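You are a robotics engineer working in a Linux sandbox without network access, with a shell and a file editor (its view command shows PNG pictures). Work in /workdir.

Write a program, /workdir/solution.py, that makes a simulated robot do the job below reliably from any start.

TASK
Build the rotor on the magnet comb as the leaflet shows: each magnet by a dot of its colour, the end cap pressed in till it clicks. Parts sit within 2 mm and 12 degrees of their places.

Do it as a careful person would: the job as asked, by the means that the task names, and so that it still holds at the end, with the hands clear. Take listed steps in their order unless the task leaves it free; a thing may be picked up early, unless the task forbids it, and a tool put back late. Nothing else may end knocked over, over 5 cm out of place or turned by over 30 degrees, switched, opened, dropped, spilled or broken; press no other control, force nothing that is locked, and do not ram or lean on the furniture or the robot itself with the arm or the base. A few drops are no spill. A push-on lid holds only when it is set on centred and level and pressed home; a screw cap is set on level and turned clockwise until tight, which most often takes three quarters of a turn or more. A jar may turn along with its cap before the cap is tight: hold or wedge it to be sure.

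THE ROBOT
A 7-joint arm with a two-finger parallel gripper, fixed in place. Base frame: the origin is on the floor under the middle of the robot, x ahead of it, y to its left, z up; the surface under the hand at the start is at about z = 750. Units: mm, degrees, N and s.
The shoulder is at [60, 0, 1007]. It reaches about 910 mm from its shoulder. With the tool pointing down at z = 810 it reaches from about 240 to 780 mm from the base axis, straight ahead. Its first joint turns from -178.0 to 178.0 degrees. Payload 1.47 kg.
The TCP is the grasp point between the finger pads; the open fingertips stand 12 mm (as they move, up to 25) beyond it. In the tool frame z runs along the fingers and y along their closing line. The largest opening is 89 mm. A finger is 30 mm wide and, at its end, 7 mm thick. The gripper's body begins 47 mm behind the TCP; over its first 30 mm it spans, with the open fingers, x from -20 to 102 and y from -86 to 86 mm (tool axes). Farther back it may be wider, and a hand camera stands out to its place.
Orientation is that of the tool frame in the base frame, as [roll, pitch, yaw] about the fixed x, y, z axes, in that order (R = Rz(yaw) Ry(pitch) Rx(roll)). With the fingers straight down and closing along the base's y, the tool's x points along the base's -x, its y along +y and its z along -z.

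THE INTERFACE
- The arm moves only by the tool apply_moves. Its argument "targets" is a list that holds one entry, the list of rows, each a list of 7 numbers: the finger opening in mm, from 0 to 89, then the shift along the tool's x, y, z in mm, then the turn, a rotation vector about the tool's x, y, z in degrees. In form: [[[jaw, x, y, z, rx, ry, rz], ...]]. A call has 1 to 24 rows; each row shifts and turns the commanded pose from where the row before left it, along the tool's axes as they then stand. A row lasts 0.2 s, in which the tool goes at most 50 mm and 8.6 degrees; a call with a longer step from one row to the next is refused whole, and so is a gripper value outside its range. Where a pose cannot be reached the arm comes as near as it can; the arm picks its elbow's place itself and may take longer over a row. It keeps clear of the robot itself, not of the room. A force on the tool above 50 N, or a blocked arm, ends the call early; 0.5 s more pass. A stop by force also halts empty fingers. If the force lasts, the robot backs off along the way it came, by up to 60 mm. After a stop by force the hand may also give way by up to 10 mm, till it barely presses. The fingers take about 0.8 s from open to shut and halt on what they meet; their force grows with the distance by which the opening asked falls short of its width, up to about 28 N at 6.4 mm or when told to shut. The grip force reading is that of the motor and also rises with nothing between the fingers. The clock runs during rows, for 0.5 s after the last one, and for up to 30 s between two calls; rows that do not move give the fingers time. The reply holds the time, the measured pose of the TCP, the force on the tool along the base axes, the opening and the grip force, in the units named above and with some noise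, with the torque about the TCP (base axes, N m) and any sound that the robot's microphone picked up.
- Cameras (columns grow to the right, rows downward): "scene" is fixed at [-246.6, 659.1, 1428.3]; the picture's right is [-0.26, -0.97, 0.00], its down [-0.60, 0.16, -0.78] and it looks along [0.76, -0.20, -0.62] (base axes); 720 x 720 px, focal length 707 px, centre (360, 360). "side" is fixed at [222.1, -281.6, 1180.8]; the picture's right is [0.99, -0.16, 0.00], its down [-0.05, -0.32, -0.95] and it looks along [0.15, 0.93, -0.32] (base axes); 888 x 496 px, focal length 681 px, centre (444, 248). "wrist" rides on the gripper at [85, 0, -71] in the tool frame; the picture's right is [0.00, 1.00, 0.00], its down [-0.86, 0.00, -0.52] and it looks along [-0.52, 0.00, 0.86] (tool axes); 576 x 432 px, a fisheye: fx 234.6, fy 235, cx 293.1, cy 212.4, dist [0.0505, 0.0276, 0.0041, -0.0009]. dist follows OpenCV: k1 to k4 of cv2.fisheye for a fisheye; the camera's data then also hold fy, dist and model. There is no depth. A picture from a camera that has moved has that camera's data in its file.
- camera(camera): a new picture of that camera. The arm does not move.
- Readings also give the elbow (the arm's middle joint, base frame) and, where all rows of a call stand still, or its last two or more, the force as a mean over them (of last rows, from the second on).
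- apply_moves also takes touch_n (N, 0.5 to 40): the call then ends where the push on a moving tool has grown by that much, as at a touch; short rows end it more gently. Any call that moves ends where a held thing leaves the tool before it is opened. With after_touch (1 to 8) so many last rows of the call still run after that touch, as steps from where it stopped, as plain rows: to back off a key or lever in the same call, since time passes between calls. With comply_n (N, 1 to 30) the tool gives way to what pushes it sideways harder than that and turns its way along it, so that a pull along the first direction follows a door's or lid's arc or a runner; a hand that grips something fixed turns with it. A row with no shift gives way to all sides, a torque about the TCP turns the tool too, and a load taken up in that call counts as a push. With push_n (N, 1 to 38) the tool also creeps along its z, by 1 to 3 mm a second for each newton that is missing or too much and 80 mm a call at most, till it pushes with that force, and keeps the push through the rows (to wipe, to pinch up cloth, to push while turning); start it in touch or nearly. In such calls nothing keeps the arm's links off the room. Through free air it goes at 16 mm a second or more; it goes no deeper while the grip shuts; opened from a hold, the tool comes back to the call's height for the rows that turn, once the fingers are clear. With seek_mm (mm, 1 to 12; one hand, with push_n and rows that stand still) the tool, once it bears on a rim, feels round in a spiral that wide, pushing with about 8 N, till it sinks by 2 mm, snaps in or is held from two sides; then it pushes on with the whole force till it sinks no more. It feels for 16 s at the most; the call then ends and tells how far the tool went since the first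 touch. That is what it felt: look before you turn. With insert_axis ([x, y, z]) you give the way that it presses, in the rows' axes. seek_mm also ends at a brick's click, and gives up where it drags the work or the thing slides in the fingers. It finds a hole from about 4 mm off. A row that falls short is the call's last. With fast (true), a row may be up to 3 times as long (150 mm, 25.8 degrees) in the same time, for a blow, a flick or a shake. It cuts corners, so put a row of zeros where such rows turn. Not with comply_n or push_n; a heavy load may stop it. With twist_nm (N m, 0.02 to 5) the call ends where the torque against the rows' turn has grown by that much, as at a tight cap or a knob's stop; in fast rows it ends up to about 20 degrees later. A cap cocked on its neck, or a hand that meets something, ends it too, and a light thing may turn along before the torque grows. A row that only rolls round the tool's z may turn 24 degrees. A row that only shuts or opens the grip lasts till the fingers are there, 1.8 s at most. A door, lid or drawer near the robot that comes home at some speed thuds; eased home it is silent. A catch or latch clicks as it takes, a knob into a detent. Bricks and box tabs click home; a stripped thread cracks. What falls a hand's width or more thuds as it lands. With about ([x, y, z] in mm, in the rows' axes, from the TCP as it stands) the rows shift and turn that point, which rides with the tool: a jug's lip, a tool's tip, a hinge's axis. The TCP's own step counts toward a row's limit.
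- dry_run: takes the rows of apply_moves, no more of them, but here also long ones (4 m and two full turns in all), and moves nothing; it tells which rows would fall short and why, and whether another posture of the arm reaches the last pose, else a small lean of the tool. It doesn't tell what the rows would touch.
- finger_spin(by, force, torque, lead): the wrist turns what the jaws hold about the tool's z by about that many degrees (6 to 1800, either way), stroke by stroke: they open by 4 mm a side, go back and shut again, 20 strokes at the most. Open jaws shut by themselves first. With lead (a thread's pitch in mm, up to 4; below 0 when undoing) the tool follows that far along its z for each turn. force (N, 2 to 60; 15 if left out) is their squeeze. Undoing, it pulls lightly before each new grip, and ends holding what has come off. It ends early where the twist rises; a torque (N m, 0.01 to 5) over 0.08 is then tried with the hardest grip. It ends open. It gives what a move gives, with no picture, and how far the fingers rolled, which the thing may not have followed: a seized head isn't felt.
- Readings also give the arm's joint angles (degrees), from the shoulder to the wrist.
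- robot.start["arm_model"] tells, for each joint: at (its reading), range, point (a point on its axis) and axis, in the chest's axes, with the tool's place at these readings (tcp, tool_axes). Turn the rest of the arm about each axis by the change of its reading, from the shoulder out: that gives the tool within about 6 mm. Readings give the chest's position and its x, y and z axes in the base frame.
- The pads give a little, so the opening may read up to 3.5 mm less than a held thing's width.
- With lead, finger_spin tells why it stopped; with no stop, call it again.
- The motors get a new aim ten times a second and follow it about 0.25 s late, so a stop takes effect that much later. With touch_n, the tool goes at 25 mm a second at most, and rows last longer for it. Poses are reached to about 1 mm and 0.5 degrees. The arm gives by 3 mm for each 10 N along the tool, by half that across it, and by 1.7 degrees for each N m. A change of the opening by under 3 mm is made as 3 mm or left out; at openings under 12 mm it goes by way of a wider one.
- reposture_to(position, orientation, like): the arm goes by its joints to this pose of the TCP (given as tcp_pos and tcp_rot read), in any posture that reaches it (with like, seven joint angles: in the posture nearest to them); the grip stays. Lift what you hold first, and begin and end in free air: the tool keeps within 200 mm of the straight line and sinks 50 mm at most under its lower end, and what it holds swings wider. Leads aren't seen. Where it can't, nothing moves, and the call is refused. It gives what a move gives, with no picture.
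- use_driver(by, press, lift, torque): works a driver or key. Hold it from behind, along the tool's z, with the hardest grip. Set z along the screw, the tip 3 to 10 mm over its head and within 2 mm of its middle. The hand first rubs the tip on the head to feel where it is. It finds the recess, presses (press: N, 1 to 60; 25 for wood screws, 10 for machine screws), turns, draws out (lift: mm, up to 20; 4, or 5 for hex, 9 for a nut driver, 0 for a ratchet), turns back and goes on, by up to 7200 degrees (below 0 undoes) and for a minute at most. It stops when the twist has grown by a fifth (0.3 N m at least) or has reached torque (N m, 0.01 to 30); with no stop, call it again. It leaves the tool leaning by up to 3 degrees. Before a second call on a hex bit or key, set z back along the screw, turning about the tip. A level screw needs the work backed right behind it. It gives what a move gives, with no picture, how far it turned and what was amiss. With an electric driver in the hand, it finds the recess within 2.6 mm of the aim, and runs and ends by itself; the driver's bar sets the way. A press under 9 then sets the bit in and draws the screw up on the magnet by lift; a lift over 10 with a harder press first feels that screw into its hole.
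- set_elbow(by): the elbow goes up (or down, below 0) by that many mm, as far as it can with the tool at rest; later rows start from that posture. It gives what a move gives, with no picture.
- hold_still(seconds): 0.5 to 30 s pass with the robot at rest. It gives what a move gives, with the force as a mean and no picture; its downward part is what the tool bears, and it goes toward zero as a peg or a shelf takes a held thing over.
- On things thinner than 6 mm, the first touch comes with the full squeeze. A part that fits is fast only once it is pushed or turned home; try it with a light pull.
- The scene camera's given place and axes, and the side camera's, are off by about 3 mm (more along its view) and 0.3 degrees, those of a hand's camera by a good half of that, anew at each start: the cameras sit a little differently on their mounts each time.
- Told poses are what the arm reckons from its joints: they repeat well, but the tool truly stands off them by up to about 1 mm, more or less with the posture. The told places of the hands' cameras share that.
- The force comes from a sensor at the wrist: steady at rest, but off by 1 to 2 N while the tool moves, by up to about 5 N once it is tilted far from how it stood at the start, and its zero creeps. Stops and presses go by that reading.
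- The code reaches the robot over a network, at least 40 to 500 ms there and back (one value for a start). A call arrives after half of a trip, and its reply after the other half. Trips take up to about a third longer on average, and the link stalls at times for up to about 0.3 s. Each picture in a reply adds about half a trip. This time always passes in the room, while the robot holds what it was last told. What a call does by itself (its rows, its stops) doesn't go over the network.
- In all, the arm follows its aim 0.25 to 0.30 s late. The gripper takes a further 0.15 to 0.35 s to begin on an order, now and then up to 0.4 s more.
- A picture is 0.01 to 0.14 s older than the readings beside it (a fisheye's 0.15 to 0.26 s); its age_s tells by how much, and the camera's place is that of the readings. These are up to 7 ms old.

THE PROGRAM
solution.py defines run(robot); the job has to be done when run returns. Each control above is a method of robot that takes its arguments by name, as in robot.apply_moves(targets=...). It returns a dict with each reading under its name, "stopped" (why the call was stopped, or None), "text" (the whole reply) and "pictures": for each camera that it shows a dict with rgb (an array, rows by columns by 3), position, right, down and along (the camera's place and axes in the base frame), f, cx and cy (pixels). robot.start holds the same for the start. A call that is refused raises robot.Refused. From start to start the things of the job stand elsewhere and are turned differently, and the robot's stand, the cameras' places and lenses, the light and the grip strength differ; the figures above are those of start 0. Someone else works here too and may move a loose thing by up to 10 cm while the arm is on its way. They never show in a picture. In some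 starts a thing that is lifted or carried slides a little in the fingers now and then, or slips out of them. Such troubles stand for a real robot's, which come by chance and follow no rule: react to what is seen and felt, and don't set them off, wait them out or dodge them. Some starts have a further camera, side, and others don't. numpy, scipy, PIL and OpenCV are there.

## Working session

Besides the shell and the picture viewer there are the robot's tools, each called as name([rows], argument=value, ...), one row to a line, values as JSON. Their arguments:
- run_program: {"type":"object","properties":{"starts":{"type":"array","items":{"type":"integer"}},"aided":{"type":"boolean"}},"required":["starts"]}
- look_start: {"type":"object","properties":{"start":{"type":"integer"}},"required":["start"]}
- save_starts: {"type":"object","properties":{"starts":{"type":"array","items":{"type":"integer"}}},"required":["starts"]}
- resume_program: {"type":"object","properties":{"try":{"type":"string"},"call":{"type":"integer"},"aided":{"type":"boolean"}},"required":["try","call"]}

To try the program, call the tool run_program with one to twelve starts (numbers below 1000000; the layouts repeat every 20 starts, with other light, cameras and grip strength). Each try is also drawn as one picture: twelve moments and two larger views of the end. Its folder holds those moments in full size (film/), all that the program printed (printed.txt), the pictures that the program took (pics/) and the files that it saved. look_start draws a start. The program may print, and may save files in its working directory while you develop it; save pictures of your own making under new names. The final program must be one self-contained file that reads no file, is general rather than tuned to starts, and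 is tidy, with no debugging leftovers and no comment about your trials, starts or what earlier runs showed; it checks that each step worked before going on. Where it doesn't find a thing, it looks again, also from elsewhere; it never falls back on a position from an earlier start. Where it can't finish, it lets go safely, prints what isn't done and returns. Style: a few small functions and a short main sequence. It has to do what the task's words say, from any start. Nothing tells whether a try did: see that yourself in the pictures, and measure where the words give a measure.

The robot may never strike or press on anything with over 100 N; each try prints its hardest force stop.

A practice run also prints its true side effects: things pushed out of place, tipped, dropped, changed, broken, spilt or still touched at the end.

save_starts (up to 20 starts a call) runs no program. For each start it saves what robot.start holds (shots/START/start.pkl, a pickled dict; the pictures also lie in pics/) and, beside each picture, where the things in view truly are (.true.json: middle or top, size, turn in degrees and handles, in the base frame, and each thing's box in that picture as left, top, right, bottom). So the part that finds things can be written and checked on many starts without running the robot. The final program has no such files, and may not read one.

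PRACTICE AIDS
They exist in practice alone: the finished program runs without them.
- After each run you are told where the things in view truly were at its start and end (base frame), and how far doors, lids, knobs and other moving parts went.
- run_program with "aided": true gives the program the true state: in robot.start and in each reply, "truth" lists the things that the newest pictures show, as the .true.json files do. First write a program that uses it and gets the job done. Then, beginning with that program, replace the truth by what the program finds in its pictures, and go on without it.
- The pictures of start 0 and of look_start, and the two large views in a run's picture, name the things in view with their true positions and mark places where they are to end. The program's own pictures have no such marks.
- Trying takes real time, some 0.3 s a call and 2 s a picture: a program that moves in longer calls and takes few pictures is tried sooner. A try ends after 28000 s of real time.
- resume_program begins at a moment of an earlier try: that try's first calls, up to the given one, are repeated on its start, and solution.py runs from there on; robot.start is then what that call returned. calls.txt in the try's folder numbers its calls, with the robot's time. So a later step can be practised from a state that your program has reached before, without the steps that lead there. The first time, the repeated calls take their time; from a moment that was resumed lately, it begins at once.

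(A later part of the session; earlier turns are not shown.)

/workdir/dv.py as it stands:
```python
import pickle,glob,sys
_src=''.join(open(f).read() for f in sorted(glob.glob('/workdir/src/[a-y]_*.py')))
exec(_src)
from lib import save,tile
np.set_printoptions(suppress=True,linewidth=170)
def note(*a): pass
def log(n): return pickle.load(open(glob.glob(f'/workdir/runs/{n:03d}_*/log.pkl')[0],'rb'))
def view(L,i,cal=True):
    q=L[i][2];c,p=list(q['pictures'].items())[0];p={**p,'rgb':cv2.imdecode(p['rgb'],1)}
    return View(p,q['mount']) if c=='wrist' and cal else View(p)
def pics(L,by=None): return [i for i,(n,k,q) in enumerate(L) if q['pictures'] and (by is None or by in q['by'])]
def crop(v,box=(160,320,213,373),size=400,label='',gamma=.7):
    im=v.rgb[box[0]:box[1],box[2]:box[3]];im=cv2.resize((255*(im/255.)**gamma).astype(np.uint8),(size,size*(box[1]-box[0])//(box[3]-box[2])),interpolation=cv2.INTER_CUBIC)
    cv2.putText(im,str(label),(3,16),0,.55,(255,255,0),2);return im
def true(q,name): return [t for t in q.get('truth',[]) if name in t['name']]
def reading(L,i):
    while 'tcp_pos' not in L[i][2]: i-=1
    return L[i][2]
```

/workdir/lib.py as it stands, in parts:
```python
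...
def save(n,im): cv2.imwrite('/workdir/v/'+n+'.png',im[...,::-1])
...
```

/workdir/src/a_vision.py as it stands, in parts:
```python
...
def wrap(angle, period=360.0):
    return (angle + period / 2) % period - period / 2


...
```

run_program(starts=[0,1,4,5,6,13], aided=true)

```text
start 0: the program ran to its end; ended at 496 s after 266 calls; force stops 0; side effects: rotor cap is still touched; picture: runs/007_start0/film.png
truly, at the start (base frame, mm): steel rotor ring middle [318.0, 694.0, 769.0], turned -74.0 degrees; red magnet blank middle [230.0, 587.0, 772.0], turned -45.0 degrees; red magnet blank middle [250.0, 567.0, 772.0], turned -45.0 degrees; red magnet blank middle [270.0, 547.0, 772.0], turned -45.0 degrees; red magnet blank middle [290.0, 528.0, 772.0], turned -45.0 degrees; red magnet blank middle [271.0, 608.0, 772.0], turned -45.0 degrees; red magnet blank middle [291.0, 588.0, 772.0], turned -45.0 degrees; red magnet blank middle [311.0, 569.0, 772.0], turned -45.0 degrees; blue magnet blank middle [471.0, 347.0, 772.0], turned -45.0 degrees; blue magnet blank middle [491.0, 327.0, 772.0], turned -45.0 degrees; blue magnet blank middle [510.0, 307.0, 772.0], turned -45.0 degrees; blue magnet blank middle [530.0, 287.0, 772.0], turned -45.0 degrees; blue magnet blank middle [512.0, 368.0, 772.0], turned -45.0 degrees; blue magnet blank middle [532.0, 348.0, 772.0], turned -45.0 degrees; blue magnet blank middle [551.0, 328.0, 772.0], turned -45.0 degrees; spoked end cap middle [628.0, 401.0, 761.0], turned 132.0 degrees
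truly, at the end (base frame, mm): steel rotor ring middle [459.0, 516.0, 793.0], turned -109.0 degrees; red magnet blank middle [482.0, 524.0, 790.0], turned -69.0 degrees; red magnet blank middle [467.0, 539.0, 790.0], turned -19.0 degrees; red magnet blank middle [447.0, 537.0, 790.0], turned 32.0 degrees; red magnet blank middle [436.0, 519.0, 790.0], turned -95.0 degrees; red magnet blank middle [443.0, 500.0, 790.0], turned -45.0 degrees; red magnet blank middle [462.0, 493.0, 790.0], turned 7.0 degrees; red magnet blank middle [480.0, 504.0, 790.0], turned 58.0 degrees; blue magnet blank middle [462.0, 516.0, 808.0], turned -53.0 degrees; blue magnet blank middle [455.0, 526.0, 808.0], turned -34.0 degrees; blue magnet blank middle [451.0, 518.0, 812.0], turned -15.0 degrees; blue magnet blank middle [441.0, 519.0, 811.0], turned -18.0 degrees; blue magnet blank middle [444.0, 499.0, 813.0], turned 28.0 degrees; blue magnet blank middle [465.0, 496.0, 813.0], turned 115.0 degrees; blue magnet blank middle [483.0, 513.0, 790.0], turned -97.0 degrees; spoked end cap middle [460.0, 519.0, 830.0], turned -46.0 degrees
[26] cal [ 4.5993e+02  5.1670e+02  1.9440e+01  8.4000e-01  2.1700e+00 -1.3000e+00
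 -6.0000e-02  2.1000e-01 -1.5000e-01] 0.15 8 749.9
[29] spot ring 0.85 [319.93 694.7 ]
[31] fit ring 0.61 [319.   694.89]
[31] grasp -100 10 [318.52 692.15 791.66] 0.0
[35] again [-0.4  -0.08] 0.75
[43] ring sunk to 23.43
[49] tray [274.86 571.23] 315.1 [0.29 0.21 0.23 0.37 0.36 0.38 0.36]
[60] slot 19 True True 43.5 [-0.08 -0.   -0.  ] [0.0, -0.2, -0.1]
[74] slot 71 True True 43.6 [ 0.27 -0.    0.2 ] [0.2, 0.0, -0.2]
[88] slot 122 True True 43.1 [-0.09 -0.   -0.2 ] [-0.1, 0.0, 0.1]
[102] slot 174 True True 43.1 [ 0.12 -0.   -0.2 ] [0.0, -0.1, 0.1]
[116] slot 225 True True 43.6 [ 0.05 -0.    0.2 ] [0.5, -0.2, -0.3]
[130] slot 277 True True 43.1 [-0.37 -0.    0.3 ] [0.1, 0.1, -0.1]
[144] slot 328 True True 43.3 [ 0.05 -0.    0.3 ] [0.0, 0.1, 0.1]
[149] tray [513.33 333.87] 313.95 [0.04 0.01 0.04 0.25 0.05 0.12 0.18]
[160] slot 45 True False 55.9 [-0.67 -0.   -0.2 ] [-0.3, -0.3, 0.1]
[174] slot 97 True False 56.1 [ 0.31 -0.   -0.1 ] [-0.1, -1.2, 0.3]
[188] slot 148 True False 56.0 [ 0.32 -0.    0.3 ] [0.7, -0.3, 0.2]
[202] slot 199 True False 56.1 [ 0.25 -0.    0.3 ] [0.2, 0.1, 0.5]
[216] slot 251 True False 56.1 [-0.08 -0.    0.5 ] [-0.3, -0.3, 0.7]
[230] slot 302 True False 56.0 [-0.15 -0.    0.3 ] [0.0, 0.1, 0.8]
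[244] slot 354 True False 55.9 [ 0.07 -0.    0.1 ] [0.0, 0.7, 0.4]
[251] spot cap 1.0 [625.93 404.7 ]
[253] fit cap 0.99 [628.41 401.95]
[253] grasp -280 0 [628.41 401.95 787.9 ] 11.72
[257] again [-0.08 -1.44] 0.53
Traceback (most recent call last):
  File "solution.py", line 702, in run
    _run(_Rec(robot))
    ~~~~^^^^^^^^^^^^^
  File "solution.py", line 667, in run
    mount_cap(arm, station)
    ~~~~~~~~~^^^^^^^^^^^^^^
  File "solution.py", line 599, in mount_cap
    arm.go(over + [0, 0, CAP_SEAT + 10])
    ~~~~~~^^^^^^^^^^^^^^^^^^^^^^^^^^^^^^
  File "solution.py", line 356, in go
    raise Unfinished(f"the hand does not get to {np.round(position)}")
<run_path>.Unfinished: the hand does not get to [460. 517. 855.]

real 410

start 1: the program ran to its end; ended at 383 s after 271 calls; force stops 0; side effects: none; picture: runs/007_start1/film.png
truly, at the start (base frame, mm): steel rotor ring middle [385.0, 539.0, 769.0], turned -108.0 degrees; red magnet blank middle [266.0, 481.0, 772.0], turned -45.0 degrees; red magnet blank middle [285.0, 461.0, 772.0], turned -45.0 degrees; red magnet blank middle [305.0, 441.0, 772.0], turned -45.0 degrees; red magnet blank middle [325.0, 422.0, 772.0], turned -45.0 degrees; red magnet blank middle [307.0, 502.0, 772.0], turned -45.0 degrees; red magnet blank middle [326.0, 482.0, 772.0], turned -45.0 degrees; red magnet blank middle [346.0, 463.0, 772.0], turned -45.0 degrees; blue magnet blank middle [506.0, 241.0, 772.0], turned -45.0 degrees; blue magnet blank middle [526.0, 221.0, 772.0], turned -45.0 degrees; blue magnet blank middle [546.0, 201.0, 772.0], turned -45.0 degrees; blue magnet blank middle [566.0, 181.0, 772.0], turned -45.0 degrees; blue magnet blank middle [547.0, 262.0, 772.0], turned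 -45.0 degrees; blue magnet blank middle [567.0, 242.0, 772.0], turned -45.0 degrees; blue magnet blank middle [587.0, 222.0, 772.0], turned -45.0 degrees; spoked end cap middle [712.0, 274.0, 761.0], turned 65.0 degrees
truly, at the end (base frame, mm): steel rotor ring middle [495.0, 410.0, 793.0], turned -122.0 degrees; red magnet blank middle [518.0, 418.0, 790.0], turned -71.0 degrees; red magnet blank middle [503.0, 433.0, 790.0], turned -19.0 degrees; red magnet blank middle [482.0, 430.0, 790.0], turned 32.0 degrees; red magnet blank middle [471.0, 413.0, 790.0], turned -96.0 degrees; red magnet blank middle [478.0, 393.0, 790.0], turned -51.0 degrees; red magnet blank middle [498.0, 387.0, 790.0], turned 7.0 degrees; red magnet blank middle [515.0, 398.0, 790.0], turned 58.0 degrees; blue magnet blank middle [512.0, 427.0, 790.0], turned -45.0 degrees; blue magnet blank middle [492.0, 434.0, 790.0], turned 6.0 degrees; blue magnet blank middle [475.0, 423.0, 790.0], turned 59.0 degrees; blue magnet blank middle [472.0, 402.0, 790.0], turned -71.0 degrees; blue magnet blank middle [578.0, 297.0, 752.0], turned -43.0 degrees; blue magnet blank middle [508.0, 390.0, 790.0], turned 28.0 degrees; blue magnet blank middle [519.0, 407.0, 790.0], turned -97.0 degrees; spoked end cap middle [495.0, 410.0, 818.0], turned -109.0 degrees
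[26] cal [ 4.9457e+02  4.1076e+02  1.9390e+01  7.9000e-01 -1.6000e+00 -3.3000e-01
 -2.7000e-01 -9.0000e-02 -0.0000e+00] 0.34 8 750.6
[29] spot ring 0.85 [386.57 538.76]
[31] fit ring 0.56 [385.19 538.81]
[31] grasp -120 0 [385.19 538.81 790.6 ] 0.0
[35] again [1.34 1.64] 0.34
[43] ring sunk to 27.0
[50] tray [308.49 465.68] 315.16 [0.33 0.24 0.22 0.35 0.35 0.36 0.34]
[61] slot 19 True True 43.5 [0.27 0.   0.2 ] [-0.1, -0.1, 0.0]
[75] slot 71 True True 43.5 [-0.43  0.    0.3 ] [0.1, -0.1, 0.1]
[89] slot 122 True True 43.4 [ 0.06 -0.    0.2 ] [0.2, 0.0, 0.3]
[103] slot 174 True True 43.1 [ 0.06  0.   -0.  ] [0.0, 0.1, 0.4]
[117] slot 225 True True 43.5 [-0.27  0.   -0.6 ] [-0.2, 0.3, -0.2]
[131] slot 277 True True 43.2 [-0.07  0.   -0.5 ] [0.1, 0.0, 0.2]
[145] slot 328 True True 43.0 [0.15 0.   0.3 ] [0.4, 0.7, 0.1]
[150] tray [549.38 225.1 ] 315.1 [0.3  0.19 0.18 0.27 0.28 0.29 0.27]
[161] slot 45 True True 43.5 [-0.12  0.    0.1 ] [-0.1, 0.1, 0.5]
[175] slot 97 True True 43.3 [0.37 0.   0.  ] [0.1, 0.2, 0.1]
[189] slot 148 True True 43.7 [-0.55  0.    0.3 ] [0.6, 0.2, 0.4]
[203] slot 199 True True 43.1 [ 0.23 -0.   -0.1 ] [-0.1, 0.2, 0.3]
[211] STOP stopped in row 5: the held thing left the tool; the commanded pose is now the measured one
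[213] LOST at lift
[224] slot 302 True True 43.6 [ 0.3 -0.   0.4] [0.2, 0.3, 0.2]
[238] slot 354 True True 43.4 [0.22 0.   0.6 ] [-0.1, 0.0, -0.1]
[245] spot cap 0.99 [708.57 274.76]
[247] fit cap 0.91 [710.93 274.57]
[247] grasp -310 0 [710.93 274.57 788.6 ] 4.84
[251] again [ 0.4 -1.6] 0.48
[260] cap sunk to 62.5
[261] press [495.3, 411.2, 851.0] [-0.8, 0.95, 3.31] None False
[262] press [495.3, 411.5, 851.0] [-1.25, -1.01, 7.65] None False
[263] press [495.4, 411.6, 850.9] [-4.22, -2.56, 14.87] None False
[264] press [495.4, 412.0, 850.4] [-5.25, -3.35, 20.07] None False
[265] HEARD heard: snap
[265] press [495.0, 411.8, 848.7] [-7.54, -5.18, 26.01] None True
[265] cap pressed to 60.1
[266] eased [495.0, 411.9, 848.7] [-1.91, -0.24, 13.71]
real 342

start 4: the program ran to its end; ended at 452 s after 269 calls; force stops 0; side effects: none; picture: runs/007_start4/film.png
truly, at the start (base frame, mm): steel rotor ring middle [479.0, 353.0, 769.0], turned -4.0 degrees; red magnet blank middle [124.0, 481.0, 772.0], turned -45.0 degrees; red magnet blank middle [144.0, 461.0, 772.0], turned -45.0 degrees; red magnet blank middle [164.0, 441.0, 772.0], turned -45.0 degrees; red magnet blank middle [184.0, 422.0, 772.0], turned -45.0 degrees; red magnet blank middle [165.0, 502.0, 772.0], turned -45.0 degrees; red magnet blank middle [185.0, 482.0, 772.0], turned -45.0 degrees; red magnet blank middle [205.0, 463.0, 772.0], turned -45.0 degrees; blue magnet blank middle [365.0, 241.0, 772.0], turned -45.0 degrees; blue magnet blank middle [385.0, 221.0, 772.0], turned -45.0 degrees; blue magnet blank middle [404.0, 201.0, 772.0], turned -45.0 degrees; blue magnet blank middle [424.0, 181.0, 772.0], turned -45.0 degrees; blue magnet blank middle [406.0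, 262.0, 772.0], turned -45.0 degrees; blue magnet blank middle [426.0, 242.0, 772.0], turned -45.0 degrees; blue magnet blank middle [445.0, 222.0, 772.0], turned -45.0 degrees; spoked end cap middle [266.0, 279.0, 761.0], turned 85.0 degrees
truly, at the end (base frame, mm): steel rotor ring middle [354.0, 410.0, 793.0], turned 161.0 degrees; red magnet blank middle [376.0, 418.0, 790.0], turned -71.0 degrees; red magnet blank middle [341.0, 431.0, 790.0], turned 32.0 degrees; red magnet blank middle [329.0, 413.0, 790.0], turned 83.0 degrees; red magnet blank middle [336.0, 393.0, 790.0], turned -42.0 degrees; red magnet blank middle [356.0, 387.0, 790.0], turned 3.0 degrees; red magnet blank middle [374.0, 397.0, 790.0], turned 58.0 degrees; blue magnet blank middle [371.0, 427.0, 790.0], turned -44.0 degrees; blue magnet blank middle [384.0, 221.0, 772.0], turned -46.0 degrees; blue magnet blank middle [333.0, 423.0, 790.0], turned 58.0 degrees; blue magnet blank middle [331.0, 402.0, 790.0], turned -68.0 degrees; blue magnet blank middle [346.0, 387.0, 790.0], turned -19.0 degrees; blue magnet blank middle [366.0, 390.0, 790.0], turned 33.0 degrees; blue magnet blank middle [378.0, 407.0, 790.0], turned 83.0 degrees; spoked end cap middle [354.0, 410.0, 818.0], turned 76.0 degrees; leaflet middle [482.0, 581.0, 883.0], turned -44.0 degrees
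[26] cal [ 3.5356e+02  4.0958e+02  1.9140e+01  3.1000e-01 -9.0000e-02  8.3000e-01
  3.0000e-01  2.5000e-01  4.6000e-01] 0.23 8 749.5
[29] spot ring 0.81 [477.56 351.58]
[31] fit ring 0.68 [479.16 351.39]
[31] grasp -300 0 [479.16 351.39 789.5 ] 0.0
[35] again [-0.35  0.61] 0.53
[43] ring sunk to 23.63
[49] tray [167.53 464.12] 314.84 [0.29 0.22 0.24 0.33 0.35 0.37 0.36]
[60] slot 19 True True 43.4 [-0.18  0.   -0.  ] [0.0, 0.1, -0.2]
[74] slot 71 True True 43.5 [0.24 0.   0.5 ] [-0.5, 0.2, -0.2]
[88] slot 122 True True 43.5 [-0.33  0.   -0.  ] [-0.4, 0.3, 0.0]
[102] slot 173 True True 43.5 [-0.05 -0.   -0.2 ] [-0.1, 0.3, -0.2]
[116] slot 225 True True 43.5 [ 0.29 -0.    0.5 ] [-0.5, 0.2, 0.0]
[130] slot 276 True True 43.4 [-0.63 -0.    0.2 ] [-0.3, 0.4, -0.3]
[144] slot 328 True True 43.4 [-0.28  0.   -0.3 ] [-0.3, -0.1, -0.2]
[149] tray [407.81 223.82] 314.9 [0.25 0.17 0.16 0.25 0.28 0.27 0.24]
[160] slot 45 True True 43.2 [-0.04  0.    0.4 ] [-0.1, 0.3, -0.1]
[168] STOP stopped in row 5: the held thing left the tool; the commanded pose is now the measured one
[170] LOST at lift
[181] slot 148 True True 43.4 [-0.04 -0.   -0.3 ] [0.0, 0.1, -0.3]
[195] slot 199 True True 43.2 [ 0.31 -0.   -0.1 ] [-0.2, 0.0, 0.1]
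[209] slot 251 True True 43.5 [0.18 0.   0.2 ] [-0.2, 0.2, 0.2]
[223] slot 302 True True 43.3 [ 0.32  0.   -0.2 ] [-0.1, 0.6, -0.1]
[237] slot 353 True True 43.6 [-0.39  0.    0.6 ] [0.1, 0.6, 0.0]
[244] spot cap 1.0 [269.56 281.58]
[246] fit cap 0.91 [266.76 278.33]
[246] grasp -100 0 [266.76 278.33 787.5 ] 24.86
[250] again [-0.27  1.2 ] 0.55
[258] cap sunk to 59.45
[259] press [353.2, 409.7, 847.0] [-0.85, 0.03, 3.03] None False
[260] press [353.0, 409.1, 845.6] [-2.85, -3.64, 9.08] None False
[261] press [353.5, 410.0, 843.5] [-1.01, -1.04, 9.42] None False
[262] press [353.4, 410.0, 843.2] [-4.24, -5.51, 20.09] None False
[263] HEARD heard: snap
[263] press [353.5, 410.0, 842.4] [-6.23, -8.68, 27.83] None True
[263] cap pressed to 55.15
[264] eased [353.5, 410.0, 842.4] [-1.71, -2.15, 13.07]
real 380

start 5: the program ran to its end; ended at 375 s after 276 calls; force stops 0; side effects: none; picture: runs/007_start5/film.png
truly, at the start (base frame, mm): steel rotor ring middle [315.0, 332.0, 769.0], turned -6.0 degrees; red magnet blank middle [195.0, 481.0, 772.0], turned -45.0 degrees; red magnet blank middle [215.0, 461.0, 772.0], turned -45.0 degrees; red magnet blank middle [235.0, 441.0, 772.0], turned -45.0 degrees; red magnet blank middle [254.0, 422.0, 772.0], turned -45.0 degrees; red magnet blank middle [236.0, 502.0, 772.0], turned -45.0 degrees; red magnet blank middle [256.0, 482.0, 772.0], turned -45.0 degrees; red magnet blank middle [276.0, 463.0, 772.0], turned -45.0 degrees; blue magnet blank middle [435.0, 241.0, 772.0], turned -45.0 degrees; blue magnet blank middle [455.0, 221.0, 772.0], turned -45.0 degrees; blue magnet blank middle [475.0, 201.0, 772.0], turned -45.0 degrees; blue magnet blank middle [495.0, 181.0, 772.0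], turned -45.0 degrees; blue magnet blank middle [476.0, 262.0, 772.0], turned -45.0 degrees; blue magnet blank middle [496.0, 242.0, 772.0], turned -45.0 degrees; blue magnet blank middle [516.0, 222.0, 772.0], turned -45.0 degrees; spoked end cap middle [550.0, 330.0, 761.0], turned 21.0 degrees
truly, at the end (base frame, mm): steel rotor ring middle [424.0, 410.0, 793.0], turned -12.0 degrees; red magnet blank middle [447.0, 418.0, 790.0], turned -70.0 degrees; red magnet blank middle [432.0, 433.0, 790.0], turned -19.0 degrees; red magnet blank middle [411.0, 431.0, 790.0], turned 30.0 degrees; red magnet blank middle [400.0, 413.0, 790.0], turned -96.0 degrees; red magnet blank middle [407.0, 393.0, 790.0], turned -45.0 degrees; red magnet blank middle [426.0, 386.0, 790.0], turned 6.0 degrees; red magnet blank middle [444.0, 397.0, 790.0], turned 58.0 degrees; blue magnet blank middle [441.0, 428.0, 790.0], turned -45.0 degrees; blue magnet blank middle [422.0, 434.0, 790.0], turned 4.0 degrees; blue magnet blank middle [404.0, 423.0, 790.0], turned 57.0 degrees; blue magnet blank middle [401.0, 403.0, 790.0], turned -70.0 degrees; blue magnet blank middle [416.0, 387.0, 790.0], turned -20.0 degrees; blue magnet blank middle [437.0, 390.0, 790.0], turned 34.0 degrees; blue magnet blank middle [448.0, 408.0, 790.0], turned -96.0 degrees; spoked end cap middle [424.0, 410.0, 818.0], turned 75.0 degrees
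[26] cal [ 4.2504e+02  4.0962e+02  1.9310e+01  3.2000e-01 -4.0000e-01  8.2000e-01
  1.9000e-01 -1.1000e-01 -1.0000e-01] 0.42 8 750.0
[29] spot ring 0.88 [317.04 331.62]
[31] fit ring 0.67 [316.56 331.69]
[31] grasp -130 0 [316.56 331.69 790.  ] 0.0
[35] again [1.92 0.05] 0.45
[43] ring sunk to 23.67
[49] tray [238.92 464.04] 314.72 [0.35 0.23 0.27 0.38 0.37 0.39 0.37]
[60] slot 19 True True 43.2 [ 0.04  0.   -0.1 ] [-0.3, 0.0, 0.2]
[74] slot 71 True True 43.7 [-0.46 -0.    0.1 ] [-0.3, -0.1, 0.3]
[88] slot 122 True True 43.5 [-0.18 -0.   -0.2 ] [-0.3, 0.1, 0.2]
[102] slot 174 True True 43.5 [-0.81  0.   -0.5 ] [-0.3, 0.0, 0.3]
[116] slot 225 True True 43.4 [0.04 0.   0.  ] [-0.3, 0.1, 0.2]
[130] slot 276 True True 43.0 [ 0.03 -0.    0.9 ] [0.0, 0.3, 0.1]
[144] slot 328 True True 43.8 [-0.25 -0.    0.2 ] [-0.3, 0.4, 0.3]
[149] tray [479.81 223.54] 315.06 [0.26 0.16 0.16 0.25 0.27 0.27 0.26]
[160] slot 45 True True 43.3 [0.  0.  0.1] [-0.1, 0.1, 0.1]
[174] slot 96 True True 43.3 [0.35 0.   0.3 ] [-0.3, 0.0, 0.1]
[188] slot 148 True True 43.2 [ 0.14 -0.   -0.3 ] [-0.1, 0.1, 0.4]
[202] slot 199 True True 43.4 [ 0.35  0.   -0.7 ] [-0.1, 0.0, 0.5]
[216] slot 251 True True 43.5 [ 0.24 -0.   -0.1 ] [-0.2, 0.1, 0.3]
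[230] slot 302 True True 43.4 [ 0.95 -0.    0.09] [-0.2, -0.1, 0.3]
[244] slot 354 True True 43.5 [-0.05  0.   -0.2 ] [-0.4, -0.1, 0.2]
[251] spot cap 0.71 [549.04 331.62]
[253] fit cap 0.92 [550.9  328.79]
[253] grasp -180 0 [550.9  328.79 788.  ] 21.22
[257] again [ 1.2  -0.19] 0.5
[265] cap sunk to 57.7
[266] press [425.6, 410.2, 845.7] [-1.1, -1.23, 4.14] None False
[267] press [425.7, 410.2, 845.6] [-3.22, -3.52, 9.36] None False
[268] press [425.7, 410.2, 845.5] [-4.06, -4.02, 14.69] None False
[269] press [426.1, 410.8, 843.9] [-4.4, -4.93, 19.09] None False
[270] HEARD heard: snap
[270] press [425.7, 410.7, 843.1] [-5.6, -6.06, 25.36] None True
[270] cap pressed to 55.0
[271] eased [425.7, 410.7, 843.1] [-0.68, -0.39, 12.85]
real 345

start 6: the program ran to its end; ended at 397 s after 276 calls; force stops 0; side effects: none; picture: runs/007_start6/film.png
truly, at the start (base frame, mm): steel rotor ring middle [343.0, 211.0, 769.0], turned 121.0 degrees; red magnet blank middle [195.0, 410.0, 772.0], turned -45.0 degrees; red magnet blank middle [215.0, 390.0, 772.0], turned -45.0 degrees; red magnet blank middle [235.0, 371.0, 772.0], turned -45.0 degrees; red magnet blank middle [254.0, 351.0, 772.0], turned -45.0 degrees; red magnet blank middle [236.0, 431.0, 772.0], turned -45.0 degrees; red magnet blank middle [256.0, 412.0, 772.0], turned -45.0 degrees; red magnet blank middle [276.0, 392.0, 772.0], turned -45.0 degrees; blue magnet blank middle [436.0, 170.0, 772.0], turned -45.0 degrees; blue magnet blank middle [455.0, 150.0, 772.0], turned -45.0 degrees; blue magnet blank middle [475.0, 130.0, 772.0], turned -45.0 degrees; blue magnet blank middle [495.0, 111.0, 772.0], turned -45.0 degrees; blue magnet blank middle [477.0, 191.0,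 772.0], turned -45.0 degrees; blue magnet blank middle [496.0, 171.0, 772.0], turned -45.0 degrees; blue magnet blank middle [516.0, 152.0, 772.0], turned -45.0 degrees; spoked end cap middle [611.0, 205.0, 761.0], turned 9.0 degrees
truly, at the end (base frame, mm): steel rotor ring middle [424.0, 339.0, 793.0], turned 156.0 degrees; red magnet blank middle [447.0, 347.0, 790.0], turned -71.0 degrees; red magnet blank middle [432.0, 362.0, 790.0], turned -19.0 degrees; red magnet blank middle [411.0, 360.0, 790.0], turned 32.0 degrees; red magnet blank middle [400.0, 342.0, 790.0], turned -95.0 degrees; red magnet blank middle [407.0, 323.0, 790.0], turned -47.0 degrees; red magnet blank middle [426.0, 316.0, 790.0], turned 6.0 degrees; red magnet blank middle [444.0, 327.0, 790.0], turned 59.0 degrees; blue magnet blank middle [441.0, 356.0, 790.0], turned -46.0 degrees; blue magnet blank middle [421.0, 364.0, 790.0], turned 8.0 degrees; blue magnet blank middle [404.0, 352.0, 790.0], turned 57.0 degrees; blue magnet blank middle [402.0, 332.0, 790.0], turned -68.0 degrees; blue magnet blank middle [416.0, 317.0, 790.0], turned -20.0 degrees; blue magnet blank middle [436.0, 319.0, 790.0], turned 32.0 degrees; blue magnet blank middle [448.0, 337.0, 790.0], turned -96.0 degrees; spoked end cap middle [424.0, 339.0, 818.0], turned 135.0 degrees
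[26] cal [ 4.2358e+02  3.3927e+02  1.9360e+01  1.3800e+00  1.8500e+00 -1.0100e+00
  1.1000e-01 -8.0000e-02 -1.0000e-01] 0.24 8 749.9
[29] spot ring 0.87 [345.58 211.27]
[31] fit ring 0.6 [342.98 210.2 ]
[31] grasp -170 0 [342.98 210.2  789.9 ] 0.0
[35] again [ 1.79 -0.66] 0.48
[43] ring sunk to 23.75
[49] tray [238.09 393.61] 315.1 [0.33 0.21 0.23 0.38 0.37 0.39 0.38]
[60] slot 19 True True 43.4 [0.23 0.   0.  ] [0.4, -0.1, 0.1]
[74] slot 71 True True 43.5 [0.79 0.   0.3 ] [0.2, 0.0, 0.1]
[88] slot 122 True True 43.6 [0.29 0.   0.2 ] [0.4, -0.1, 0.0]
[102] slot 174 True True 43.4 [ 0.01 -0.    0.3 ] [0.4, -0.1, -0.1]
[116] slot 225 True True 43.5 [ 0.29 -0.   -0.1 ] [0.2, -0.3, -0.1]
[130] slot 277 True True 43.3 [0.08 0.   0.2 ] [0.5, -0.1, 0.1]
[144] slot 328 True True 43.8 [0.57 0.   0.5 ] [2.0, 2.0, 0.8]
[149] tray [478.32 153.93] 315.11 [0.24 0.17 0.18 0.25 0.27 0.28 0.25]
[160] slot 45 True True 43.3 [ 0.1 -0.   0. ] [0.4, -0.2, -0.2]
[174] slot 97 True True 43.4 [ 0.46  0.   -0.5 ] [0.5, 0.0, 0.0]
[188] slot 148 True True 43.2 [-0.47  0.    0.4 ] [0.7, -0.2, -0.1]
[202] slot 199 True True 43.4 [0.03 0.   0.1 ] [0.8, 0.1, 0.2]
[216] slot 251 True True 43.4 [ 0.38  0.   -0.2 ] [0.5, 0.2, -0.2]
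[230] slot 302 True True 43.3 [ 0.44  0.   -0.3 ] [0.3, 0.0, -0.1]
[244] slot 354 True True 43.1 [ 0.37 -0.    0.6 ] [0.3, -0.2, 0.1]
[251] spot cap 1.0 [609.58 207.27]
[253] fit cap 0.97 [610.31 205.52]
[253] grasp -280 0 [610.31 205.52 787.9 ] 9.22
[257] again [-0.13 -1.76] 0.46
[265] cap sunk to 57.9
[266] press [424.0, 339.7, 845.8] [-0.8, -1.22, 4.4] None False
[267] press [424.0, 339.8, 845.7] [-3.39, -3.27, 10.57] None False
[268] press [424.0, 339.8, 845.5] [-5.06, -4.73, 17.68] None False
[269] press [424.4, 339.7, 844.0] [-4.08, -3.95, 20.21] None False
[270] HEARD heard: snap
[270] press [424.1, 339.3, 842.9] [-5.89, -5.27, 26.57] None True
[270] cap pressed to 54.9
[271] eased [424.0, 339.3, 842.9] [0.35, 0.04, 11.78]
real 359

start 13: the program ran to its end; ended at 388 s after 277 calls; force stops 0; side effects: none; picture: runs/007_start13/film.png
truly, at the start (base frame, mm): steel rotor ring middle [348.0, -160.0, 769.0], turned -163.0 degrees; red magnet blank middle [378.0, 52.0, 772.0], turned -90.0 degrees; red magnet blank middle [378.0, 24.0, 772.0], turned -90.0 degrees; red magnet blank middle [378.0, -4.0, 772.0], turned -90.0 degrees; red magnet blank middle [378.0, -32.0, 772.0], turned -90.0 degrees; red magnet blank middle [422.0, 38.0, 772.0], turned -90.0 degrees; red magnet blank middle [422.0, 10.0, 772.0], turned -90.0 degrees; red magnet blank middle [422.0, -18.0, 772.0], turned -90.0 degrees; blue magnet blank middle [378.0, -288.0, 772.0], turned -90.0 degrees; blue magnet blank middle [378.0, -316.0, 772.0], turned -90.0 degrees; blue magnet blank middle [378.0, -344.0, 772.0], turned -90.0 degrees; blue magnet blank middle [378.0, -372.0, 772.0], turned -90.0 degrees; blue magnet blank middle [422.0, -302.0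, 772.0], turned -90.0 degrees; blue magnet blank middle [422.0, -330.0, 772.0], turned -90.0 degrees; blue magnet blank middle [422.0, -358.0, 772.0], turned -90.0 degrees; spoked end cap middle [524.0, -382.0, 761.0], turned -24.0 degrees
truly, at the end (base frame, mm): steel rotor ring middle [490.0, -160.0, 793.0], turned -132.0 degrees; red magnet blank middle [512.0, -150.0, 790.0], turned -65.0 degrees; red magnet blank middle [496.0, -137.0, 790.0], turned -12.0 degrees; red magnet blank middle [475.0, -141.0, 790.0], turned -139.0 degrees; red magnet blank middle [466.0, -160.0, 790.0], turned -89.0 degrees; red magnet blank middle [475.0, -179.0, 790.0], turned -36.0 degrees; red magnet blank middle [496.0, -184.0, 790.0], turned -169.0 degrees; red magnet blank middle [512.0, -170.0, 790.0], turned -111.0 degrees; blue magnet blank middle [505.0, -141.0, 790.0], turned -40.0 degrees; blue magnet blank middle [485.0, -137.0, 790.0], turned -166.0 degrees; blue magnet blank middle [468.0, -150.0, 790.0], turned -117.0 degrees; blue magnet blank middle [468.0, -171.0, 790.0], turned -64.0 degrees; blue magnet blank middle [485.0, -184.0, 790.0], turned -14.0 degrees; blue magnet blank middle [505.0, -179.0, 790.0], turned -141.0 degrees; blue magnet blank middle [514.0, -160.0, 790.0], turned -90.0 degrees; spoked end cap middle [490.0, -160.0, 818.0], turned 31.0 degrees
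[27] cal [ 4.9023e+02 -1.6044e+02  2.5520e+01  6.9000e-01  8.7000e-01  1.1000e-01
 -2.0000e-02  1.2000e-01  2.8000e-01] 0.2 8 750.0
[30] spot ring 0.75 [ 350.23 -160.44]
[32] fit ring 0.8 [ 347.99 -159.83]
[32] grasp -210 0 [ 347.99 -159.83  790.  ] 0.0
[36] again [ 1.12 -2.27] 0.46
[44] ring sunk to 23.57
[50] tray [397.04   9.88] 269.68 [0.31 0.22 0.21 0.32 0.33 0.34 0.32]
[61] slot 26 True True 43.4 [-0.08 -0.    0.6 ] [-0.4, 0.1, 0.2]
[75] slot 77 True True 42.9 [-0.38  0.    0.3 ] [0.1, 0.3, 0.3]
[89] slot 128 True True 43.2 [0.12 0.   0.2 ] [-0.3, -0.1, 0.1]
[103] slot 180 True True 43.2 [ 0.12 -0.    0.1 ] [-0.1, 0.4, 0.1]
[117] slot 231 True True 43.8 [ 0.26 -0.   -0.  ] [0.1, 0.0, 0.1]
[131] slot 283 True True 43.2 [-0.24 -0.   -0.2 ] [-0.1, 0.3, 0.0]
[145] slot 334 True True 43.3 [-0.04 -0.   -0.1 ] [0.3, 0.5, 0.2]
[150] tray [ 397.15 -330.17] 269.8 [0.34 0.2  0.21 0.29 0.34 0.34 0.31]
[161] slot 51 True True 43.6 [0.1 0.  0.3] [0.0, 0.1, 0.0]
[175] slot 103 True True 43.7 [ 0.1 -0.   0.2] [0.2, 0.5, 0.0]
[189] slot 154 True True 43.4 [-0.4  0.  -0.2] [0.1, 0.4, 0.1]
[203] slot 206 True True 43.4 [0. 0. 0.] [0.1, 0.4, -0.2]
[217] slot 257 True True 43.2 [-0.34  0.    0.1 ] [0.3, 0.6, 0.0]
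[231] slot 308 True True 43.3 [0.06 0.   0.  ] [-0.2, 0.5, 0.1]
[245] slot 360 True True 43.3 [0.76 0.   0.2 ] [0.1, 0.9, 0.2]
[252] spot cap 0.96 [ 524.23 -380.44]
[254] fit cap 0.84 [ 524.01 -381.77]
[254] grasp -230 0 [ 524.01 -381.77  788.  ] -24.29
[258] again [ 1.39 -1.25] 0.54
[266] cap sunk to 61.45
[267] press [490.6, -160.7, 849.4] [-2.34, 1.63, 3.99] None False
[268] press [490.4, -160.5, 848.2] [-4.13, 2.3, 8.33] None False
[269] press [490.7, -160.5, 844.4] [-7.03, 3.46, 14.42] None False
[270] press [491.0, -160.6, 844.0] [-4.1, 2.13, 15.54] None False
[271] HEARD heard: snap
[271] press [490.8, -160.4, 842.7] [-7.43, 3.31, 26.35] None True
[271] cap pressed to 54.55
[272] eased [490.8, -160.4, 842.8] [0.54, 0.36, 9.74]
real 343
```

```bash
cd /workdir; sed -i "s|^def log(n): .*|def log(n,s='*'): return pickle.load(open(glob.glob(f'/workdir/runs/{n:03d}_start{s}/log.pkl')[0],'rb'))|" dv.py; cat >> dv.py <<'E'
def inhand(L,i):
    r=reading(L,i);R=Rotation.from_euler('xyz',r['tcp_rot'],degrees=True);p=np.array(r['tcp_pos'])
    T=L[i][2].get('truth',[])
    if not T: return None
    t=min(T,key=lambda t:np.linalg.norm(np.array(t['centre'])-p-R.apply([0,0,25])))
    return t['name'][:6],R.inv().apply(np.array(t['centre'])-p).round(1).tolist(),t['tilt'],round(wrap(t['yaw']-r['tcp_rot'][2],180)),r['opening']
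E
python3 -c "
from dv import *
for s in [1,4,13]:
    L=log(7,s);print(s)
    for i in pics(L):
        r=reading(L,i)
        if r['gripper_force']>15 and r['opening']>1: print(i,inhand(L,i)[:3],end='; ')
    print()
for s,a in [(1,206),(4,163)]:
    L=log(7,s)
    for i in range(a,a+8):
        n,k,q=L[i];print(i,n,q.get('time_s'),q.get('tcp_pos'),q.get('opening'),q.get('gripper_force'),q['stopped'],[(t['centre'],t['tilt'],t['yaw']) for t in true(q,'blue') if t['tilt']>0 or t['centre'][2] not in(772,790)])
L=log(7,0);print(L[148][2]['station']['trays'])
v=view(L,148);L1=log(7,1)
save('a',np.hstack([v.rgb.astype(np.uint8),view(L,pics(L,'find_trays')[0]).rgb.astype(np.uint8),view(L1,212).rgb.astype(np.uint8)]))
"
```

```text
1
36 ('steel ', [0.3, 1.5, 22.8], 0); 38 ('steel ', [0.1, 1.2, 22.2], 0); 41 ('steel ', [-0.2, 1.2, 24.6], 0); 55 ('red ma', [1.0, 0.1, 30.3], 0); 57 ('red ma', [1.4, 0.4, 29.5], 0); 69 ('red ma', [0.3, 0.6, 29.6], 0); 71 ('red ma', [-0.4, 0.4, 29.9], 0); 83 ('red ma', [0.7, -0.2, 30.1], 0); 85 ('red ma', [-0.2, 0.9, 30.2], 0); 97 ('red ma', [1.4, -0.0, 30.0], 0); 99 ('red ma', [0.8, -0.2, 29.2], 0); 111 ('red ma', [1.0, 0.2, 28.9], 1); 113 ('red ma', [0.1, 0.5, 29.3], 0); 125 ('red ma', [0.8, 0.1, 28.9], 1); 127 ('red ma', [-0.3, 0.5, 29.3], 0); 139 ('red ma', [0.9, -0.2, 29.5], 0); 141 ('red ma', [-0.5, 0.7, 30.7], 0); 155 ('blue m', [1.1, 0.6, 29.6], 0); 157 ('blue m', [0.6, 0.4, 29.6], 0); 169 ('blue m', [0.5, 0.7, 29.9], 0); 171 ('blue m', [-0.0, 1.0, 29.5], 1); 183 ('blue m', [0.3, 0.4, 29.7], 0); 185 ('blue m', [-1.6, 0.7, 29.4], 0); 197 ('blue m', [0.6, 0.5, 29.7], 0); 199 ('blue m', [1.3, 0.0, 29.4], 0); 218 ('blue m', [0.5, 0.0, 29.5], 1); 220 ('blue m', [-0.4, 0.8, 29.5], 0); 232 ('blue m', [0.4, 0.8, 30.2], 0); 234 ('blue m', [0.8, -0.5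, 30.5], 0); 252 ('spoked', [-0.2, 0.1, 26.6], 0); 254 ('spoked', [-0.5, -0.9, 26.4], 0); 258 ('spoked', [-1.4, 0.8, 31.9], 0); 
4
36 ('steel ', [-0.8, 0.4, 21.2], 0); 38 ('steel ', [-0.3, 0.3, 21.2], 0); 41 ('steel ', [-0.1, -0.3, 20.5], 0); 54 ('red ma', [-0.3, 0.1, 27.9], 0); 56 ('red ma', [-0.1, -0.3, 28.3], 1); 68 ('red ma', [-0.3, -0.3, 29.1], 0); 70 ('red ma', [-0.3, -0.4, 29.3], 0); 82 ('red ma', [-0.4, -0.2, 29.1], 0); 84 ('red ma', [-0.1, -0.1, 29.1], 0); 96 ('red ma', [-0.2, -0.8, 27.8], 0); 98 ('red ma', [0.6, -0.2, 27.9], 0); 110 ('red ma', [0.1, -0.2, 29.0], 1); 112 ('red ma', [-0.7, -0.2, 29.3], 0); 124 ('red ma', [-0.4, -0.1, 29.1], 0); 126 ('red ma', [-1.5, 0.1, 28.2], 0); 138 ('red ma', [-1.2, -0.1, 28.5], 0); 140 ('red ma', [-0.2, -0.2, 28.3], 0); 154 ('blue m', [-0.9, -0.3, 28.4], 1); 156 ('blue m', [-0.1, 0.1, 28.7], 0); 175 ('blue m', [-0.3, 0.1, 29.3], 0); 177 ('blue m', [-0.3, 0.2, 28.6], 0); 189 ('blue m', [-0.0, 0.0, 29.0], 1); 191 ('blue m', [-0.0, -0.3, 29.0], 1); 203 ('blue m', [0.0, -0.5, 28.4], 0); 205 ('blue m', [0.3, -0.1, 28.5], 0); 217 ('blue m', [-0.1, -0.1, 29.0], 0); 219 ('blue m', [0.2, -0.3, 28.7], 0); 231 ('blue m', [-0.1, -0.3, 28.8], 1); 233 ('blue m', [-0.8, 0.2, 28.8], 0); 251 ('spoked', [0.9, 0.4, 25.2], 0); 253 ('spoked', [0.9, 0.1, 25.8], 0); 256 ('spoked', [1.1, 0.5, 25.1], 0); 
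13
37 ('steel ', [0.3, 0.1, 21.2], 0); 39 ('steel ', [-0.1, 0.5, 21.0], 1); 42 ('steel ', [-0.4, 0.2, 20.8], 0); 55 ('red ma', [-0.1, 0.5, 29.4], 0); 57 ('red ma', [0.2, 0.1, 29.0], 0); 69 ('red ma', [-0.6, 0.7, 29.1], 0); 71 ('red ma', [-0.5, 0.2, 29.0], 0); 83 ('red ma', [0.3, 0.7, 29.0], 0); 85 ('red ma', [0.3, -0.4, 29.4], 0); 97 ('red ma', [0.0, 0.2, 29.1], 0); 99 ('red ma', [-0.1, -0.6, 29.3], 0); 111 ('red ma', [0.6, 0.2, 28.9], 0); 113 ('red ma', [-0.4, 0.6, 29.2], 0); 125 ('red ma', [-0.4, 0.5, 29.3], 1); 127 ('red ma', [-0.1, 0.9, 28.6], 0); 139 ('red ma', [-0.5, -0.1, 28.9], 1); 141 ('red ma', [0.1, -0.2, 28.2], 0); 155 ('blue m', [0.5, -0.1, 29.2], 0); 157 ('blue m', [-0.2, 0.6, 28.9], 0); 169 ('blue m', [-0.4, 0.4, 29.1], 0); 171 ('blue m', [0.6, -0.0, 29.4], 0); 183 ('blue m', [-0.7, 0.6, 28.8], 0); 185 ('blue m', [-0.1, -0.0, 28.7], 0); 197 ('blue m', [-0.0, -0.1, 29.4], 0); 199 ('blue m', [-0.6, -0.4, 29.3], 0); 211 ('blue m', [-0.6, -0.5, 29.3], 0); 213 ('blue m', [-0.7, 0.2, 29.6], 1); 225 ('blue m', [0.3, 0.1, 29.3], 0); 227 ('blue m', [0.5, 0.1, 29.1], 0); 239 ('blue m', [0.8, 0.2, 28.7], 0); 241 ('blue m', [0.8, 0.6, 29.0], 0); 259 ('spoked', [0.2, -0.1, 26.2], 0); 261 ('spoked', [-0.4, 0.1, 27.3], 0); 264 ('spoked', [0.1, 0.2, 27.3], 1); 
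206 apply_moves 290.2 [547.6, 262.9, 868.9] 18.0 0.1 None []
207 apply_moves 291.4 [547.0, 262.4, 816.7] 18.0 0.1 None []
208 apply_moves 293.1 [547.5, 263.3, 801.6] 18.0 0.1 None []
209 apply_moves 294.7 [547.5, 263.3, 801.7] 4.0 25.7 None [([548.0, 262.0, 772.0], 1, -45.0)]
210 apply_moves 296.4 [546.8, 263.2, 868.4] 0.0 22.5 stopped in row 5: the held thing left the tool; the commanded pose is now the measured one [([578.0, 297.0, 752.0], 90, -43.0)]
211 apply_moves 297.4 [546.9, 263.1, 868.3] 0.0 22.6 None [([578.0, 297.0, 752.0], 90, -43.0)]
212 camera None None None None None [([578.0, 297.0, 752.0], 90, -43.0)]
213 apply_moves 298.7 [567.7, 242.7, 868.7] 18.0 0.0 None [([578.0, 297.0, 752.0], 90, -43.0)]
163 apply_moves 282.6 [384.2, 220.7, 867.8] 18.2 0.1 None []
164 apply_moves 284.1 [384.8, 220.0, 817.0] 18.2 0.0 None []
165 apply_moves 286.1 [384.6, 220.3, 800.5] 18.2 0.0 None []
166 apply_moves 288.0 [384.7, 220.4, 800.6] 4.0 20.4 None []
167 apply_moves 289.5 [384.5, 219.8, 866.7] 0.0 18.1 stopped in row 5: the held thing left the tool; the commanded pose is now the measured one []
168 apply_moves 290.7 [384.8, 220.1, 868.4] 0.0 17.5 None []
169 camera None None None None None []
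170 apply_moves 293.0 [404.3, 201.0, 866.9] 18.2 0.1 None []
{'red': (array([277.5, 577. ]), 312), 'blue': (array([515.5, 341. ]), 315)}
```

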